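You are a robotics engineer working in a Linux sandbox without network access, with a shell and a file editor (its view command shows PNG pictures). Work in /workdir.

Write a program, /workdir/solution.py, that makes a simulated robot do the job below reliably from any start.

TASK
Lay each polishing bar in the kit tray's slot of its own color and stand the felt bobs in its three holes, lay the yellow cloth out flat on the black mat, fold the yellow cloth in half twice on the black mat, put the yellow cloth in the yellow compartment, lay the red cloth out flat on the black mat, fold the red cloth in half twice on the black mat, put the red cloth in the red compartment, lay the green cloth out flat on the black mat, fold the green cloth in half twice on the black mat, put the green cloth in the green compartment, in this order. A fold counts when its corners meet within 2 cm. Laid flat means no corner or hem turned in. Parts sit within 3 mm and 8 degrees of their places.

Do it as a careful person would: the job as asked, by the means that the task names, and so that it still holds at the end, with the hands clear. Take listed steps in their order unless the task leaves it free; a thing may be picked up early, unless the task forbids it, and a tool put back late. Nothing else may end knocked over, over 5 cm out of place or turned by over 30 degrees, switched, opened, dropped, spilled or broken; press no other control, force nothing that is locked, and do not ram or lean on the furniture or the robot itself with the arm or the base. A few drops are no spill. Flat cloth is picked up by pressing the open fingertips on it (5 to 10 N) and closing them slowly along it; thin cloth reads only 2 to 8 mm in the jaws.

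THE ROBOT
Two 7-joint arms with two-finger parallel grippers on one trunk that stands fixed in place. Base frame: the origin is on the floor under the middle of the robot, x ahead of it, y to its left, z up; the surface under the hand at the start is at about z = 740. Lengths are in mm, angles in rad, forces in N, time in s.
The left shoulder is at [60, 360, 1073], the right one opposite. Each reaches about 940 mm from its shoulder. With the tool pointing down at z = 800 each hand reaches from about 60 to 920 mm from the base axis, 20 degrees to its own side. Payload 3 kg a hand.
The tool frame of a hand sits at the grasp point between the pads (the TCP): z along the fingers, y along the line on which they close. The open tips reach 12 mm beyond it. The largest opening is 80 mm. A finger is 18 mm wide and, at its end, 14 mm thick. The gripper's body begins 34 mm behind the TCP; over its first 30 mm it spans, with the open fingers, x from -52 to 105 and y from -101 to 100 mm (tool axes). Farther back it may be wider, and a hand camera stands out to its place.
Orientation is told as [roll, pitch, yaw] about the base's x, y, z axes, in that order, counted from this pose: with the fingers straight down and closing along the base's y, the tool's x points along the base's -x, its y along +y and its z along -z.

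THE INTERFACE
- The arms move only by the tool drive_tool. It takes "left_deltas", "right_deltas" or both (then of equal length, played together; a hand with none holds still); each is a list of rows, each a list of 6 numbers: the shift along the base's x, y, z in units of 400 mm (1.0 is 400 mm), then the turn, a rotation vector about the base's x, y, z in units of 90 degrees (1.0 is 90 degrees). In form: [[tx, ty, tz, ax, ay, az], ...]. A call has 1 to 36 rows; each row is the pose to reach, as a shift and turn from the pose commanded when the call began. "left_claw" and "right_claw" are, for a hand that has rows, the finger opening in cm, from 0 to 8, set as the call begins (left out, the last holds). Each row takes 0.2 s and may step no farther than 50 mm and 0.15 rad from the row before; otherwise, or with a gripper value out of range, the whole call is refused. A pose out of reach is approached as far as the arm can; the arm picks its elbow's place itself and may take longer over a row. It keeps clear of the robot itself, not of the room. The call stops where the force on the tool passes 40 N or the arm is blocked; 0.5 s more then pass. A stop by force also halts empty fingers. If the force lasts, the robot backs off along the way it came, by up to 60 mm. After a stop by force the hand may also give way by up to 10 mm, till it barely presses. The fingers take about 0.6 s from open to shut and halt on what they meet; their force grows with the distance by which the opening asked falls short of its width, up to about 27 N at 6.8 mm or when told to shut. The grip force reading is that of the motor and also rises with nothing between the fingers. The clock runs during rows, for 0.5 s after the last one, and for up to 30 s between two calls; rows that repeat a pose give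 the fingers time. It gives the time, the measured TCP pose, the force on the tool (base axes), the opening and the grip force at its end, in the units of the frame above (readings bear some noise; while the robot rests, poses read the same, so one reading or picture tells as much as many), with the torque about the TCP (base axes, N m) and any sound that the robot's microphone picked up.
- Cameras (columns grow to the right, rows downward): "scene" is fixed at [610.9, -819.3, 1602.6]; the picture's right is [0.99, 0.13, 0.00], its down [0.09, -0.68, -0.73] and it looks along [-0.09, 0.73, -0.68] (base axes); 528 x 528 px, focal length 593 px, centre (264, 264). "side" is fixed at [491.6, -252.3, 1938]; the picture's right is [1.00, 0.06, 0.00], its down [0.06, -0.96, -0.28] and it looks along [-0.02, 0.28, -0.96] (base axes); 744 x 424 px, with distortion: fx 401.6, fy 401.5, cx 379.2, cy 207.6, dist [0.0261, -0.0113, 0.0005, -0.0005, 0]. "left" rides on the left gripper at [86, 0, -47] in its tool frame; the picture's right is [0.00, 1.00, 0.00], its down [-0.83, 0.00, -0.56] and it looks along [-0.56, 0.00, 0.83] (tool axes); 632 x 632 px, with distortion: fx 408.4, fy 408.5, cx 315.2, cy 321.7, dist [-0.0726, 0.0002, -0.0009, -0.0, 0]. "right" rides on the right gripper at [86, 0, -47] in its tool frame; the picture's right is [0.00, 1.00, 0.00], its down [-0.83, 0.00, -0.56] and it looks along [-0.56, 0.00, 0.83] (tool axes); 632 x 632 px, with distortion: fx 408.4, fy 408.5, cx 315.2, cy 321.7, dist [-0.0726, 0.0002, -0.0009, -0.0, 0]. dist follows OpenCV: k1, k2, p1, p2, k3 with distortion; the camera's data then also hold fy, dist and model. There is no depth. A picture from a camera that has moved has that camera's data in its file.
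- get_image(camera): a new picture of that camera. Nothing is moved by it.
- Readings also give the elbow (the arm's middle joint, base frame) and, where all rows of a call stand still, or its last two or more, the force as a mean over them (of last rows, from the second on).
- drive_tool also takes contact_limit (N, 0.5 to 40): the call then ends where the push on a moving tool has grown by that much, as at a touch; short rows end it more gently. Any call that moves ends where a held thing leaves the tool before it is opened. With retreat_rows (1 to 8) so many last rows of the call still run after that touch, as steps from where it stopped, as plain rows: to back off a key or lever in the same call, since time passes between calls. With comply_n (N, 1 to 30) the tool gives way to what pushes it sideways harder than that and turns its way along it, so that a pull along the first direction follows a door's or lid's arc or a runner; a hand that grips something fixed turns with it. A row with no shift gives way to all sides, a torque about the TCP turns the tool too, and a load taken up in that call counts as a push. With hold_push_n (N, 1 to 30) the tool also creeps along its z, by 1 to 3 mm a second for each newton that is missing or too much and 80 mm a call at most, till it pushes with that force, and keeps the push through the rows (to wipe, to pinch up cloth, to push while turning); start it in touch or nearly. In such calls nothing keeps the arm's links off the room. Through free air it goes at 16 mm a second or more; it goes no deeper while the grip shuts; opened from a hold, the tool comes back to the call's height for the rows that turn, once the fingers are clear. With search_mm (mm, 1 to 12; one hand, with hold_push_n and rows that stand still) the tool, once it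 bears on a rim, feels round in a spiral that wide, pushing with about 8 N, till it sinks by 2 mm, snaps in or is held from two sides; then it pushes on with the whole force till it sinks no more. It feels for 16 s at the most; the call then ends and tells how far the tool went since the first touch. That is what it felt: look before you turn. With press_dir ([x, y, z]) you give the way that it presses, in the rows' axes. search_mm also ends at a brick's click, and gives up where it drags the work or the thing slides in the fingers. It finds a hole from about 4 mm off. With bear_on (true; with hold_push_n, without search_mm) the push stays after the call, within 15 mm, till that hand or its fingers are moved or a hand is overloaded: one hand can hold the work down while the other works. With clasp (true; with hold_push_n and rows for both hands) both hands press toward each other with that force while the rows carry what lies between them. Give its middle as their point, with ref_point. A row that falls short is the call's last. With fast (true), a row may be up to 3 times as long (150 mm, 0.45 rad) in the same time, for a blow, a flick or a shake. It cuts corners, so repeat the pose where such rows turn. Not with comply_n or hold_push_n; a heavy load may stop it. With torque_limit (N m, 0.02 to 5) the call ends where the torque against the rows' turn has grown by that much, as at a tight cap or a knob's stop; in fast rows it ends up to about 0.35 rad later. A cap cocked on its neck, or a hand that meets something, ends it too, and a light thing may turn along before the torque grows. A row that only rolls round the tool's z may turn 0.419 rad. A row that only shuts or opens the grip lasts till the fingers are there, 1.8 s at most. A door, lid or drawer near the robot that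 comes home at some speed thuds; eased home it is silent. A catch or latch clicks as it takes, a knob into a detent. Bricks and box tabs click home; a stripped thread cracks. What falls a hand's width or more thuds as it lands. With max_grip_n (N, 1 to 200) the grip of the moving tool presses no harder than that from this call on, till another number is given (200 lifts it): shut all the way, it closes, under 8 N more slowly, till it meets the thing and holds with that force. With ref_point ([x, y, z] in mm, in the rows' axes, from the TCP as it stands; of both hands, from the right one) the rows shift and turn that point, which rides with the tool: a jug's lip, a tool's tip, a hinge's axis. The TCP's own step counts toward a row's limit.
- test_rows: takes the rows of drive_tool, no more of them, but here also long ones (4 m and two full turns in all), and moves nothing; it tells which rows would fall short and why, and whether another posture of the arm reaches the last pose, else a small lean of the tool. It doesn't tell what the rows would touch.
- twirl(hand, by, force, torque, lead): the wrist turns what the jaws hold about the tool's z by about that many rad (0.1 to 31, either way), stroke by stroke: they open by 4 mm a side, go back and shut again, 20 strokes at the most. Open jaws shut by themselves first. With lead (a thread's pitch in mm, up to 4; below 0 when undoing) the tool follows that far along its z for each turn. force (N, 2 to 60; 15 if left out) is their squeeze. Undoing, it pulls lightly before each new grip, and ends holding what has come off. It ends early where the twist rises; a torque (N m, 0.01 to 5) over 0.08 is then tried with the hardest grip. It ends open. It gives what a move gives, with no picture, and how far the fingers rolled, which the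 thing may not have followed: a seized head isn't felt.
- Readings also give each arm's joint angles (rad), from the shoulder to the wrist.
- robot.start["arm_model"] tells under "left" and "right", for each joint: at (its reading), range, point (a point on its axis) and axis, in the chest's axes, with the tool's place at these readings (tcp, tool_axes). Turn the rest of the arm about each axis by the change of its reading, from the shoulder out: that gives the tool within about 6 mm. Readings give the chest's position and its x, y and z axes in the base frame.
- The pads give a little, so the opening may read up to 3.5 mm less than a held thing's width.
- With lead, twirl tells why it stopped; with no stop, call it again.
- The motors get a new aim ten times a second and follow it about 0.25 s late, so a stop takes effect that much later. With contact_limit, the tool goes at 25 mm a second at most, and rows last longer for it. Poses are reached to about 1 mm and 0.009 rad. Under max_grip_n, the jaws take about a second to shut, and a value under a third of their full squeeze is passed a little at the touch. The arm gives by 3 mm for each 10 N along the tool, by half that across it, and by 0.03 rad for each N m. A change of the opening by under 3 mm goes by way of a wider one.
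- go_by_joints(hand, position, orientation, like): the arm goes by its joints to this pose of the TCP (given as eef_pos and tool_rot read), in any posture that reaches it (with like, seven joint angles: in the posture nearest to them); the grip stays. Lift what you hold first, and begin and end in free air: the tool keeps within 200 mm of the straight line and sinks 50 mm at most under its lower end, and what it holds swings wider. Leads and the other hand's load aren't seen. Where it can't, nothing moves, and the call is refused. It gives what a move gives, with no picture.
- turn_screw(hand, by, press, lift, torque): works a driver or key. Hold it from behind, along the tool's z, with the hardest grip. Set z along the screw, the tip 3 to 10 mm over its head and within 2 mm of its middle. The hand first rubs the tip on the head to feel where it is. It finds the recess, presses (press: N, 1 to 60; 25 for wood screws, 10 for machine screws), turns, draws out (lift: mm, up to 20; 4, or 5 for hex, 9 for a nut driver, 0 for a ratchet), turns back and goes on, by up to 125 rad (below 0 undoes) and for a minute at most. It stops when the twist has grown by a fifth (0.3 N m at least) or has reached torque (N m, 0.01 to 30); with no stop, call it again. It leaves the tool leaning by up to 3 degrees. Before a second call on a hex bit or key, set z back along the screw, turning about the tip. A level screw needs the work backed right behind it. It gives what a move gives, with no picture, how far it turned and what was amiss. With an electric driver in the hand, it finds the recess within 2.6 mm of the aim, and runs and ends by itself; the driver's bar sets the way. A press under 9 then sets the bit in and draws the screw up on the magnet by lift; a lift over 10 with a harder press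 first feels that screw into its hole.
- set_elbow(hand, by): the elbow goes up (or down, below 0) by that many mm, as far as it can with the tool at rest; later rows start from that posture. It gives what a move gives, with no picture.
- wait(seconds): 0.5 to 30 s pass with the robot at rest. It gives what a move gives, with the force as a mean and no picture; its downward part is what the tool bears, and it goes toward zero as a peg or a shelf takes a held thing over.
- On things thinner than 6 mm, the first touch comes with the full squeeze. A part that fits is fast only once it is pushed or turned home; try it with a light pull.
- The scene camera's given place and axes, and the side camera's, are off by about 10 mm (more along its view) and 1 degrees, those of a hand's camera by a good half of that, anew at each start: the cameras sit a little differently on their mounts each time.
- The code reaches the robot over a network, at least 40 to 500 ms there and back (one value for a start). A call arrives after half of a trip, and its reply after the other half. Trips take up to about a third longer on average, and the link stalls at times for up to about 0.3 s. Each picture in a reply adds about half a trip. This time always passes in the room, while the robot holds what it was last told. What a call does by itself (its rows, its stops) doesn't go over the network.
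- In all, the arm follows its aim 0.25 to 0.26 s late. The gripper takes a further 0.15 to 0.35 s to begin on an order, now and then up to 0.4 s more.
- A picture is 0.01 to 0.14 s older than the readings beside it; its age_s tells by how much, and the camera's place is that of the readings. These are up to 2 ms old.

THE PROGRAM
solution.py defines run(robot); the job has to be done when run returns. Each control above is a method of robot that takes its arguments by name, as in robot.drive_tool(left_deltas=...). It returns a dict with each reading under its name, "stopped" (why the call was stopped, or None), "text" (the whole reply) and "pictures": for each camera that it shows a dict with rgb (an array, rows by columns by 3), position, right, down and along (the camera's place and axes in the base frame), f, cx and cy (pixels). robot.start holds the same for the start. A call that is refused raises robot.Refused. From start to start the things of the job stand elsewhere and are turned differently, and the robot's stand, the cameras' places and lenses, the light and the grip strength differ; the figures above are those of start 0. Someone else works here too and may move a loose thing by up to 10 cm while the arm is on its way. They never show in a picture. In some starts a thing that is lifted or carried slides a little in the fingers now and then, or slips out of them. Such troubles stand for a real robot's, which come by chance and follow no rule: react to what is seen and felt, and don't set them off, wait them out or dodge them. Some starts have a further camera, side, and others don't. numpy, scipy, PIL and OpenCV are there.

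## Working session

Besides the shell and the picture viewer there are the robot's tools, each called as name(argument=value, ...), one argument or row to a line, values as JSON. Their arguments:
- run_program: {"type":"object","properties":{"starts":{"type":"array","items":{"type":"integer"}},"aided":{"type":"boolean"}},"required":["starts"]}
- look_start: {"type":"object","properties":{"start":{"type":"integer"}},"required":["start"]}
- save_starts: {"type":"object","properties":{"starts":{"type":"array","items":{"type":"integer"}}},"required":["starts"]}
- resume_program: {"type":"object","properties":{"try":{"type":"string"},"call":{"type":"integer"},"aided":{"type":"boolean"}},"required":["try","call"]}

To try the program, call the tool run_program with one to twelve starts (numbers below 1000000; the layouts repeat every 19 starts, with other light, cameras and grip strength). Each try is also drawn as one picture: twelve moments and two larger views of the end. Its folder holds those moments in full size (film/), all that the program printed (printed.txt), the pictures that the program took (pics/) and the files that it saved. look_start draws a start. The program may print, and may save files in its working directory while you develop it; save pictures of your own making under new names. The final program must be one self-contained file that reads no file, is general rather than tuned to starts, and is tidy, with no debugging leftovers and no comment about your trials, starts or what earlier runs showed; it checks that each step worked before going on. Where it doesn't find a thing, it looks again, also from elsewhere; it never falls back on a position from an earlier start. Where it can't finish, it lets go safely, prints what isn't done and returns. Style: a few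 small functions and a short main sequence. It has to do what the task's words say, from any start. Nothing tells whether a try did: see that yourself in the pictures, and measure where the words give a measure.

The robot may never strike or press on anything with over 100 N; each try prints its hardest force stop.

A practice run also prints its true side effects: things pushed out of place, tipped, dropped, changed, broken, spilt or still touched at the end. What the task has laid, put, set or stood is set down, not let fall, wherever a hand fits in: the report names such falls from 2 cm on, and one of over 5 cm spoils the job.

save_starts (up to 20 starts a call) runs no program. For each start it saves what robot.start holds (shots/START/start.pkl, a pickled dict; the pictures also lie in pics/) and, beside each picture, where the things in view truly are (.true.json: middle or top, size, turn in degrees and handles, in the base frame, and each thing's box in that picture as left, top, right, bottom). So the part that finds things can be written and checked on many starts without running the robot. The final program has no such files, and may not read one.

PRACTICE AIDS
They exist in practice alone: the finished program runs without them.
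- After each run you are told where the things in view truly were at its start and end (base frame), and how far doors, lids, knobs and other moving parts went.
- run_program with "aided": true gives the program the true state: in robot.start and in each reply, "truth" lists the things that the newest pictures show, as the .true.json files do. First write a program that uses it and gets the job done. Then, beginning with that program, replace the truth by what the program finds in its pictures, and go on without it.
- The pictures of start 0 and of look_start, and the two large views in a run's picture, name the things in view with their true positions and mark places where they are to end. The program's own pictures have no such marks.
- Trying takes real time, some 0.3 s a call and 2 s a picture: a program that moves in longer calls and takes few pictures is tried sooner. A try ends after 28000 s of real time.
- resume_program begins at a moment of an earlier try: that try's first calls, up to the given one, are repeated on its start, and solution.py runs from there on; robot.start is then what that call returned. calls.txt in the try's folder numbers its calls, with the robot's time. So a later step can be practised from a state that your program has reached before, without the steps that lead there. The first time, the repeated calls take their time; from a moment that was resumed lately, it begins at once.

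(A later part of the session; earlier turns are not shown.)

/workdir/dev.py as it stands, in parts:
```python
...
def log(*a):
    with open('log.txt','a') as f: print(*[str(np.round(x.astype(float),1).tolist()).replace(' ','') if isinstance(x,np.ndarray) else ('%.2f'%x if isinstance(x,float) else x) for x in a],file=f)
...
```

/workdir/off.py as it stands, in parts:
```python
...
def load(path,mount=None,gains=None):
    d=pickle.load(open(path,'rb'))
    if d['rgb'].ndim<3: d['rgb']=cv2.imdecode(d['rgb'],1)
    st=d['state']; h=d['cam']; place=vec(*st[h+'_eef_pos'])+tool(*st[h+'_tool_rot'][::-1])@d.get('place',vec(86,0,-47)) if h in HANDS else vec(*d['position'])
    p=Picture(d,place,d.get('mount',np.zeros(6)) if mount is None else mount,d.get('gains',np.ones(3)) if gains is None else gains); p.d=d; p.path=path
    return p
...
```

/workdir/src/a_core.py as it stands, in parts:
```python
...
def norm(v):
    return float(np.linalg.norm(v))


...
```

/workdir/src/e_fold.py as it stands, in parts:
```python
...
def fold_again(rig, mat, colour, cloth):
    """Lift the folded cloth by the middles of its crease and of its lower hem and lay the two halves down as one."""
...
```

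View /workdir/tmp/m.png

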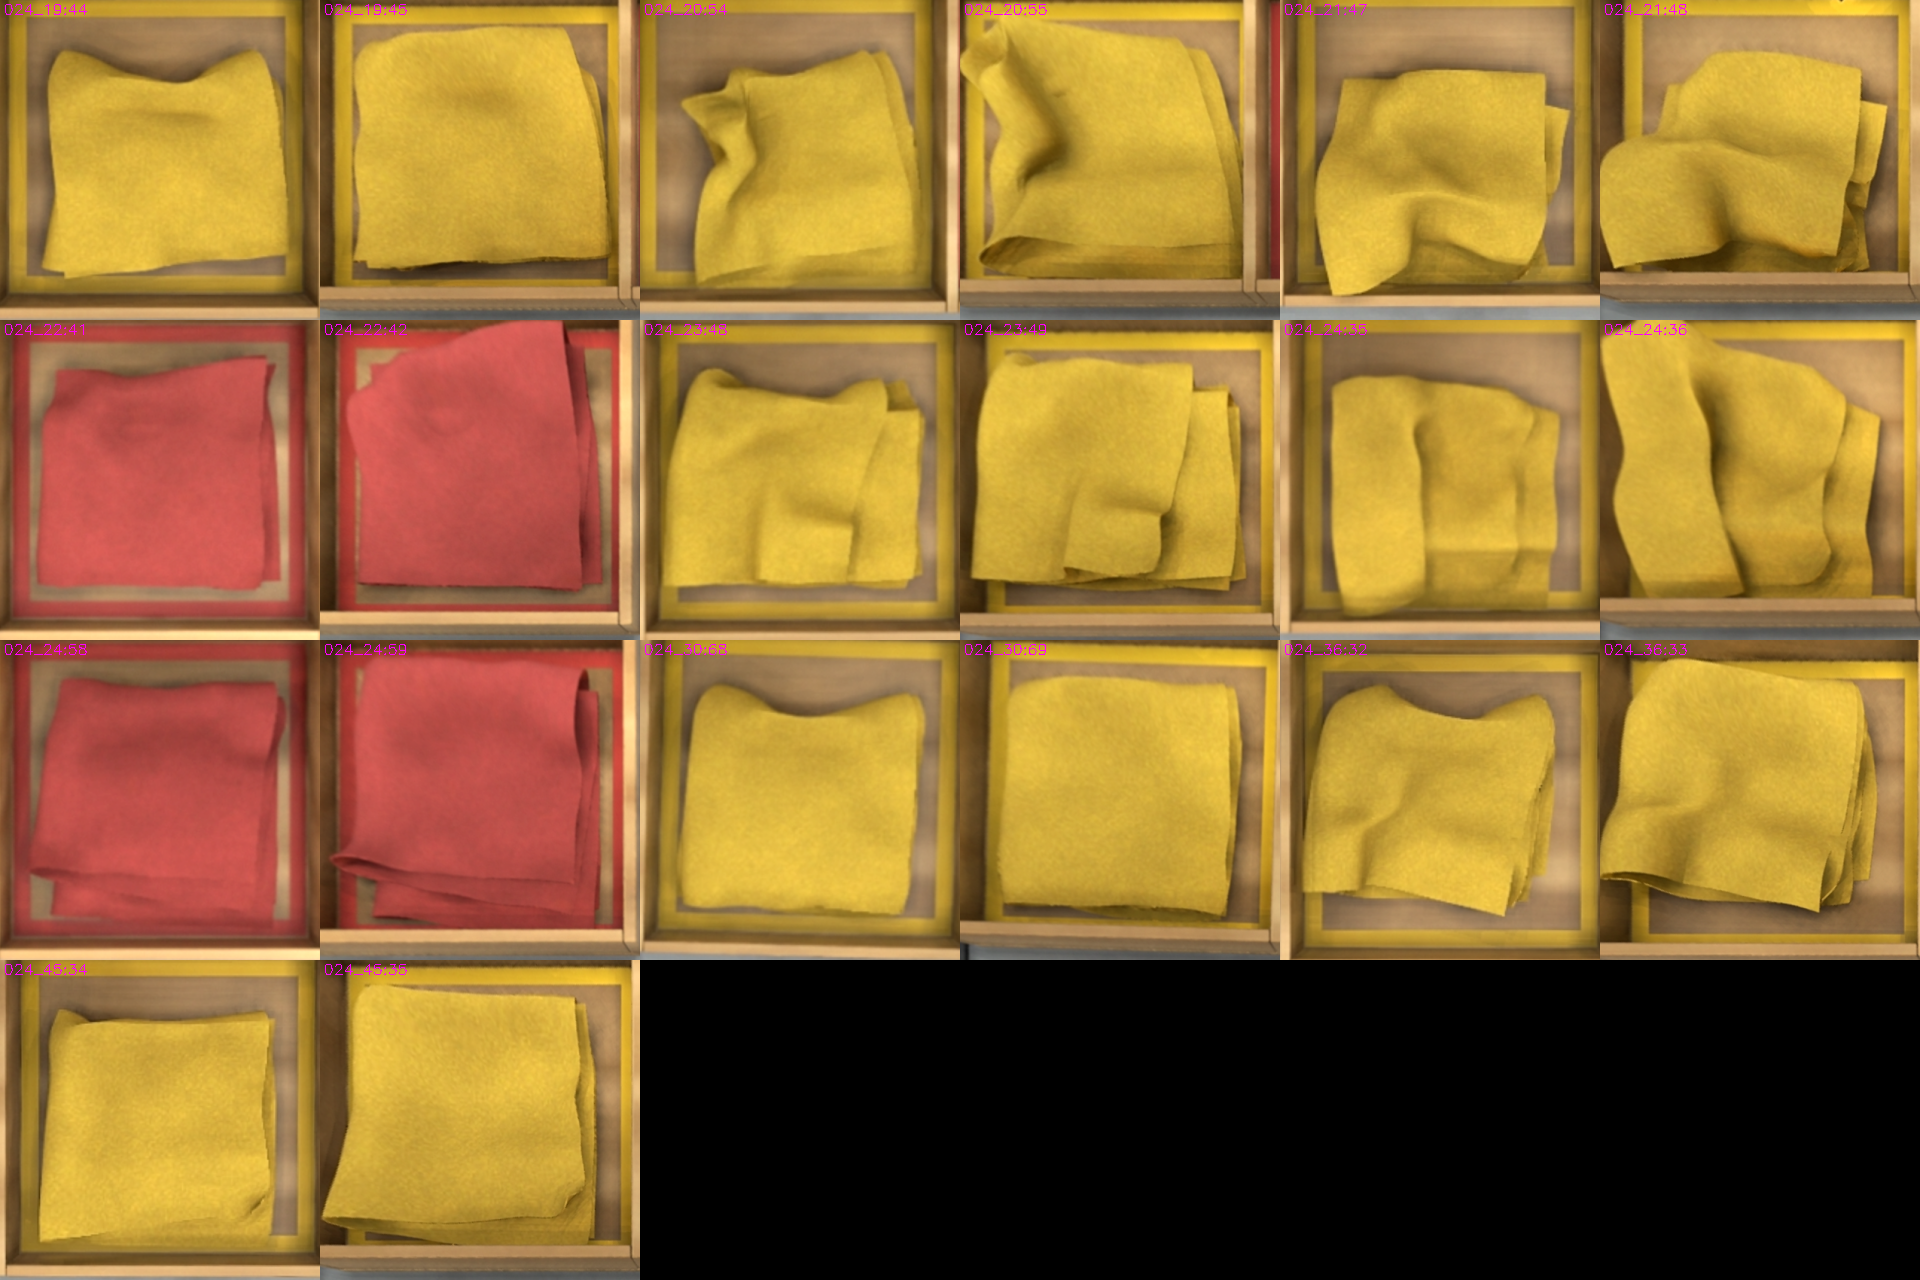

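```bash
cd /workdir; sed -n '/^def fold_again/,/^OPENING\|^def clamp/p' old/v22/e_fold.py; cat > tmp/sp.py <<'E'
import pickle,re,numpy as np
for t,d,n in pickle.load(open('/workdir/tmp/pk.pkl','rb')):
    if t!='P': continue
    L=open(d+'/log.txt').read().split('\n'); i=[k for k,l in enumerate(L) if l.startswith('  pic %d '%n)][0]
    v=[l for l in L[:i] if l.startswith('VARIANT')][-1:]; s=[]
    j=i
    while not L[j].startswith('PINCH'): j-=1
    for l in L[j-1:i]:
        m=re.search(r'fold_again(\S*) n\d+ l(\[.*?\]) F(\[.*?\]) w(\S+).* r(\[.*?\]) F(\[.*?\]) w(\S+)',l)
        if m and 'let_go' not in l: s.append('%s %.0f F%s w%s/%s'%(m[1][-5:],np.linalg.norm((np.array(eval(m[2]))-eval(m[5]))[:2]),m[3],m[4],m[7]))
    print(d[-11:],n,v,' | '.join(s))
E
python3 tmp/sp.py
```

```text
def fold_again(rig, mat, colour, cloth):
    """Lift the folded cloth by the middles of its crease and of its lower hem and lay the two halves down as one."""
    out = -heading(cloth.yaw(FOLD_YAW))
    hem, out = cloth.rim(sum(cloth.corners(out)) / 2 - 2 * np.cross(UP, out), out, 50)
    crease, yaw = cloth.rim(hem - CLOTH / 2 * out, -out, 40)[0], bearing(out) + PI / 2
    hem = bare_lower_hem(rig, mat, colour, at(hem, mat[2] + LAYER / 2), out)
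    pinch(rig, {"left": (crease + 9 * out, outward("left", yaw, -LEAN)), "right": (hem - 2 * out, outward("right", yaw, -LEAN))},
          mat[2] + LAYER / 2)
    peek(rig, 'Q', (colour, hem, out))
    let_go(rig, HANDS, 22 * lay(rig, mat + vec(-45, 12, 0), 0, 1, held_span(rig), HALF_DROP, LEAN)[0])
    cloth = view_mat(rig, mat, colour)
    peek(rig, 'PACKET', cloth)
    if not cloth.fits(0, (106, 140), (106, 140), 18):
        raise Trouble("the second fold is not neat")
    return cloth


OPENING, THICK, GIVE = 50.0, 4.2, 0.0
021_start43 69 ['VARIANT yellow False 50 12'] /lift 113 F[0,0,0] w1.9/2.1 | /lift 113 F[0,0,0] w1.9/2.1 | /hang 112 F[0,-1,1] w1.9/2.1 | /lay 113 F[0,-2,2] w1.9/2.1
022_start17 27 ['VARIANT yellow False 50 24'] /lift 111 F[1,0,-1] w2.1/1.8 | /lift 110 F[0,0,0] w2.1/1.8 | /hang 111 F[0,2,0] w2.1/1.8 | /lay 108 F[2,2,3] w2.1/1.9
022_start17 63 ['VARIANT yellow False 50 24'] /lift 109 F[0,0,0] w1.7/2.1 | /lift 110 F[0,0,-1] w1.7/2.1 | /hang 109 F[0,0,0] w1.7/2.1 | /lay 109 F[0,0,1] w1.7/2.2
/023_start1 27 ['VARIANT yellow 17 8 0 12'] /lift 116 F[0,-1,0] w2.2/2.1 |  115 F[0,1,-1] w2.2/2.1 | /hang 115 F[-1,0,0] w2.2/2.1 | /lay 115 F[0,0,0] w2.2/2.1
023_start15 47 ['VARIANT yellow 17 8 8 12']  109 F[0,0,0] w2.6/1.8 | /hang 109 F[-1,0,0] w2.6/1.8 | /lay 110 F[2,1,2] w3.0/1.8
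023_start17 48 ['VARIANT yellow 17 8 8 12'] /lift 114 F[0,0,0] w2.4/1.7 |  107 F[0,0,0] w2.4/1.7 | /hang 107 F[0,0,0] w2.2/1.7 | /lay 108 F[0,0,1] w2.6/1.7
/023_start5 37 ['VARIANT green 17 8 8 None']  109 F[1,0,0] w2.3/2.4 | /hang 106 F[0,-1,0] w2.2/2.4 | /lay 107 F[0,0,1] w2.2/2.5
/023_start7 42 ['VARIANT yellow 17 8 0 None'] /lift 112 F[0,-1,0] w1.7/2.0 |  113 F[-1,0,0] w1.7/2.0 | /hang 112 F[0,-1,0] w1.7/2.0 | /lay 114 F[0,-2,1] w1.7/2.0
/023_start8 27 ['VARIANT green 17 8 0 None']  117 F[0,0,0] w2.0/2.0 | /hang 118 F[-1,0,0] w2.0/2.0 | /lay 117 F[0,0,0] w2.0/2.0
024_start19 39 ['VARIANT yellow 4'] /lift 113 F[-2,-2,0] w2.5/2.1 |  111 F[0,-1,0] w2.5/2.1 | /hang 110 F[0,0,-1] w2.5/2.1 | /lay 112 F[0,-1,1] w2.6/2.1
024_start20 49 ['VARIANT yellow 8'] /lift 114 F[0,-1,0] w1.9/1.6 |  106 F[0,0,0] w1.9/1.6 | /hang 106 F[0,0,0] w1.9/1.6 | /lay 108 F[0,0,1] w2.3/1.6
024_start21 42 ['VARIANT yellow 4'] /lift 114 F[0,1,0] w2.9/2.1 |  110 F[0,0,1] w2.9/2.1 | /hang 111 F[-1,-1,0] w2.9/2.1 | /lay 112 F[-2,0,2] w3.5/2.1
024_start22 36 ['VARIANT red 8'] /lift 117 F[-1,0,1] w2.6/1.9 |  108 F[0,0,0] w2.6/1.9 | /hang 108 F[0,-1,0] w2.2/1.9 | /lay 108 F[0,1,1] w2.2/1.9
024_start23 43 ['VARIANT yellow 4'] /lift 115 F[0,0,0] w1.9/2.2 |  112 F[0,0,0] w1.9/2.2 | /hang 111 F[0,0,0] w1.9/2.2 | /lay 114 F[0,4,8] w2.0/2.2
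024_start24 30 ['VARIANT yellow 8'] /lift 116 F[-2,-2,0] w1.6/2.2 |  112 F[0,0,0] w1.6/2.2 | /hang 110 F[1,0,0] w1.6/2.2 | /lay 112 F[0,0,3] w1.7/2.2
024_start24 53 ['VARIANT red 4']  112 F[0,0,-1] w2.3/2.3 | /hang 112 F[0,0,0] w2.2/2.3 | /lay 113 F[-1,0,1] w2.2/2.3
024_start30 63 ['VARIANT yellow 4'] /lift 115 F[0,1,1] w2.1/2.1 |  110 F[0,0,0] w2.1/2.1 | /hang 114 F[0,0,1] w2.1/2.1 | /lay 109 F[0,0,8] w1.8/2.1
024_start36 27 ['VARIANT yellow 8'] /lift 115 F[-1,-1,0] w2.2/1.8 |  106 F[-1,1,0] w2.2/1.8 | /hang 106 F[0,0,0] w2.2/1.8 | /lay 108 F[1,0,0] w2.0/1.8
024_start45 29 ['VARIANT yellow 8'] /lift 117 F[0,-1,0] w2.2/2.3 |  110 F[0,0,1] w2.2/2.3 | /hang 109 F[1,0,1] w2.2/2.0 | /lay 112 F[1,0,2] w2.2/2.0
024_start47 37 ['VARIANT red 4'] /lift 124 F[0,0,0] w2.1/2.2 |  119 F[0,-1,-1] w2.2/2.2 | /hang 119 F[-1,0,0] w2.2/2.2 | /lay 120 F[-6,-2,10] w1.7/2.2
```

```bash
cd /workdir; cat > tmp/ja.py <<'E'
import pickle,re,glob,numpy as np
for f in sorted(glob.glob('/workdir/runs/024_start*/log.txt')):
    L=open(f).read().split('\n'); d=f.rsplit('/',1)[0]
    for i,l in enumerate(L):
        if l.startswith('FLAT!'):
            n=int([x for x in L[:i] if x.startswith('  pic')][-1].split()[1]); st=pickle.load(open(f'{d}/s{n:03d}.pkl','rb'))['state']
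            print(d[-2:],n,np.round(st['right_joint angles'],2),st['right_elbow'],[x[-150:] for x in L[i:i+6] if 'joint' in x or 'TROUBLE' in x])
E
python3 tmp/ja.py; grep -n -B8 "do not get" runs/024_start45/log.txt | cut -c1-400; python3 -c "
import pickle
s=pickle.load(open('/workdir/shots/0/start.pkl','rb'))['arm_model']['right']
for j in s['joints']: print(j)" 2>&1 | cut -c1-200; grep -c go_by runs/024_start45/calls.txt
```

```text
19 21 [ 0.89  0.34 -0.02  1.61 -0.18  1.42 -0.65] [177.7, -216.5, 1342.9] []
19 33 [ 1.42  0.43 -0.66  1.61  0.04  1.41 -0.81] [139.3, -178.1, 1335.6] []
20 42 [ 1.6   0.47 -0.87  1.64  0.13  1.4  -0.86] [119.9, -169.8, 1329.9] []
20 69 [ 0.72  0.34  0.17  1.63 -0.24  1.42 -0.61] [185.6, -228.9, 1344.7] []
21 36 [ 0.63  0.35  0.28  1.62 -0.27  1.44 -0.59] [194.3, -232.8, 1343.2] []
22 30 [ 1.36  0.39 -0.57  1.63 -0.    1.4  -0.77] [142.3, -191.5, 1340.7] []
22 56 [ 0.54  0.36  0.39  1.61 -0.31  1.45 -0.56] [202.1, -238.9, 1340.0] []
23 37 [ 0.83  0.34  0.05  1.62 -0.21  1.42 -0.64] [179.8, -225.3, 1344.9] []
23 75 [ 2.86 -0.99 -1.59  1.82 -1.02  1.66 -0.1 ] [339.2, -352.9, 1246.6] ['0  right hand out of reach, approached as far as the arm can: row 9 (row 9: joint 1 at its end (1 is at the shoulder); short by 14.0 mm and 0.087 rad)', 'g0  right hand out of reach, approached as far as the arm can: row 1 (row 1: joint 1 at its end (1 is at the shoulder); short by 18.0 mm and 0.07 rad)', 'TROUBLE pack_cloth red the hands do not get to the cloth']
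24 24 [ 0.48  0.37  0.47  1.61 -0.34  1.45 -0.55] [207.8, -244.6, 1338.5] []
24 47 [ 0.73  0.35  0.16  1.62 -0.25  1.43 -0.62] [186.9, -227.7, 1342.1] []
30 57 [ 0.74  0.34  0.15  1.63 -0.24  1.42 -0.62] [183.9, -229.1, 1346.2] []
36 21 [ 0.66  0.6   0.29  1.25 -0.34  1.56 -0.6 ] [235.9, -191.8, 1291.4] []
36 44 [ 0.88  0.61 -0.02  1.2  -0.18  1.56 -0.68] [217.9, -168.4, 1286.0] []
45 23 [ 0.79  0.34  0.09  1.62 -0.22  1.43 -0.62] [181.4, -228.7, 1343.4] []
45 58 [ 2.86 -1.   -1.59  1.82 -1.03  1.66 -0.09] [340.8, -355.2, 1244.4] ['0  right hand out of reach, approached as far as the arm can: row 8 (row 8: joint 1 at its end (1 is at the shoulder); short by 11.0 mm and 0.052 rad)', 'g0  right hand out of reach, approached as far as the arm can: row 1 (row 1: joint 1 at its end (1 is at the shoulder); short by 17.0 mm and 0.07 rad)', 'TROUBLE pack_cloth red the hands do not get to the cloth']
47 31 [ 1.58  0.49 -0.87  1.62  0.14  1.41 -0.88] [116.9, -164.1, 1326.8] []
47 52 [ 0.54  0.36  0.4   1.61 -0.32  1.45 -0.57] [198.2, -240.6, 1342.3] []
396-   blunt [11.9,12.0,11.3,10.9]
397-   BL 12.00 146.00
398-   QUAD [240.1,240.8,247.2,247.6] diag 345.73 344.10 stray 5.35
399-   blunt [11.9,12.0,11.3,10.9]
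400-FLAT!
401-t604 fold_once/pinch/touch/travel n12 r[391.7,96.6,894.7] F[0,0,0] w47.7 g0  right hand out of reach, approached as far as the arm can: row 8 (row 8: joint 1 at its end (1 is at the shoulder); short by 11.0 mm and 0.052 rad)
402-t608 fold_once/pinch/touch/travel n11 l[570.9,132.1,827.0] F[-1,0,0] w47.7 g0 
403-t608 fold_once/pinch/touch n6 l[571.6,132.4,815.4] F[0,0,1] w47.7 g0 r[390.4,98.2,885.1] F[0,-1,1] w47.7 g0  right hand out of reach, approached as far as the arm can: row 1 (row 1: joint 1 at its end (1 is at the shoulder); short by 17.0 mm and 0.07 rad)
404:TROUBLE pack_cloth red the hands do not get to the cloth
Traceback (most recent call last):
  File "<string>", line 4, in <module>
    for j in s['joints']: print(j)
             ~^^^^^^^^^^
KeyError: 'joints'
3
```

```bash
cd /workdir; sed -n 56,63p runs/024_start34/log.txt | cut -c1-330; sed -n 74,79p runs/024_start34/log.txt | cut -c1-230; grep -h "LEVER" runs/023_start*/log.txt | tr '\n' ';' | cut -c1-1500; echo; grep -h -A12 "clamp_crease/touch/press" runs/024_start22/log.txt | cut -c1-170 | head -16;  grep -h -A12 "clamp_crease/touch/press" runs/024_start45/log.txt | cut -c1-170 | head -16
```

```text
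  pic 17 left lay_bar/locate/survey/find
  SEEN the brown bar 89 [640.3,48.3,764.2] [640.2,48.6,764.2] [640.3,48.0,764.2] 0.06
t96 lay_bar/grasp/travel n8 l[640.1,48.4,802.2] F[0,0,0] w36.7 g0 
t98 lay_bar/grasp/feel_down n8 l[639.2,47.2,786.3] F[0,0,1] w36.7 g0 stopped in row 5 (left hand): the force on the tool changed by as much as was asked; the commanded p
t98 lay_bar/grasp/release n1 l[639.2,47.2,786.3] F[0,0,1] w36.5 g0 
t100 lay_bar/grasp/release/lift n4 l[639.5,48.6,856.6] F[1,0,0] w36.5 g0 
TROUBLE lay_bar brown the fingers missed the bar
t101 recover/free_hands/lift n1 l[638.7,48.4,872.2] F[1,1,-1] w36.5 g0 r[428.5,-428.7,1074.1] F[0,1,1] w80.1 g0 
  SEEN the brown bar 89 [640.1,48.1,764.2] [640.0,48.4,764.2] [640.2,47.7,764.2] 0.10
t118 lay_bar/grasp/travel n8 l[639.9,47.4,802.2] F[-1,0,0] w37.5 g0 
t120 lay_bar/grasp/feel_down n8 l[640.7,48.4,765.2] F[0,0,0] w37.5 g0 
t121 lay_bar/grasp n1 l[640.9,48.4,764.8] F[-1,0,0] w27.4 g37 
t122 lay_bar/seat_part/lift n3 l[640.7,48.2,815.8] F[0,-1,-2] w27.4 g37 
t125 lay_bar/seat_part n10 l[537.4,-71.4,841.2] F[1,0,-2] w27.4 g37 
LEVER 5.60 36.84;LEVER 5.00 39.78;LEVER 4.40 33.57;LEVER 3.80 38.89;LEVER 5.60 35.96;LEVER 5.00 32.95;LEVER 4.40 32.96;LEVER 3.80 27.98;LEVER 5.60 30.41;LEVER 5.00 32.95;LEVER 4.40 37.76;LEVER 3.80 35.50;LEVER 5.60 41.00;LEVER 5.00 37.00;LEVER 4.40 36.00;LEVER 3.80 36.00;LEVER 5.60 36.88;LEVER 5.00 29.59;LEVER 4.40 31.29;LEVER 3.80 28.14;LEVER 5.60 28.41;LEVER 5.60 21.87;LEVER 5.60 23.69;LEVER 5.60 35.22;LEVER 5.60 28.02;LEVER 5.60 34.28;LEVER 5.60 41.00;

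t452 put_away/clamp_crease/touch/press n3 r[534.4,151.0,758.3] F[-5,-3,10] w53.5 g0 T[35,7] 
t454 put_away/clamp_crease n2 r[534.2,150.8,758.6] F[6,3,8] w47.0 g3 T[42,5] 
t455 put_away/clamp_crease n4 r[528.4,148.9,758.5] F[9,2,9] w39.3 g4 T[41,0] 
t457 put_away/clamp_crease n3 r[524.6,148.9,758.7] F[1,0,-1] w29.2 g0 T[1,3] stopped in row 3 (right hand): the held thing left the tool; the commanded pose is now the me
t459 put_away/clamp_crease n3 r[522.7,148.5,758.9] F[2,-3,9] w22.5 g0 T[30,5] 
t461 put_away/clamp_crease n4 r[515.3,148.7,759.3] F[2,-4,11] w15.9 g0 T[27,4] 
t463 put_away/clamp_crease n2 r[509.9,149.1,758.6] F[-1,-5,11] w8.8 g2 T[17,7] 
t464 put_away/clamp_crease n1 r[510.2,149.4,758.3] F[-2,-4,11] w6.0 g17 T[4,0] 
t465 put_away/clamp_crease n1 r[510.2,149.4,758.3] F[-2,-4,11] w6.0 g17 
  pic 39 right put_away/clamp_crease/peek
CLAMP 6.00
t467 put_away/clamp_crease/lift n2 r[508.9,149.6,779.2] F[-1,0,0] w6.0 g17 
t470 put_away n11 r[470.3,149.0,912.1] F[1,0,0] w6.0 g17 
t355 put_away/clamp_crease/touch/press n3 r[536.1,145.3,758.1] F[-4,-6,11] w53.5 g0 T[36,14] 
t357 put_away/clamp_crease n2 r[536.2,145.2,758.7] F[6,-3,9] w46.9 g2 T[38,8] 
t359 put_away/clamp_crease n4 r[526.2,144.4,758.6] F[2,-3,10] w36.7 g1 T[41,1] 
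t360 put_away/clamp_crease n1 r[524.6,144.8,758.6] F[2,-5,10] w31.3 g0 T[34,3] 
t362 put_away/clamp_crease n2 r[520.0,145.1,759.3] F[3,-4,9] w26.1 g0 T[27,5] 
t364 put_away/clamp_crease n2 r[511.3,145.8,759.3] F[-8,-4,12] w14.6 g0 T[7,1] 
t366 put_away/clamp_crease n1 r[513.0,145.1,758.6] F[-8,-2,10] w6.7 g0 T[5,5] 
t367 put_away/clamp_crease n1 r[514.4,144.7,758.2] F[-3,0,8] w2.7 g38 T[-2,2] 
t368 put_away/clamp_crease n1 r[514.4,144.7,758.2] F[-3,0,9] w2.7 g38 
  pic 32 right put_away/clamp_crease/peek
CLAMP 2.70
t369 put_away/clamp_crease/lift n2 r[512.7,142.2,778.5] F[0,0,0] w2.6 g38 
t372 put_away n11 r[473.5,143.8,911.7] F[0,0,1] w2.6 g38 
```

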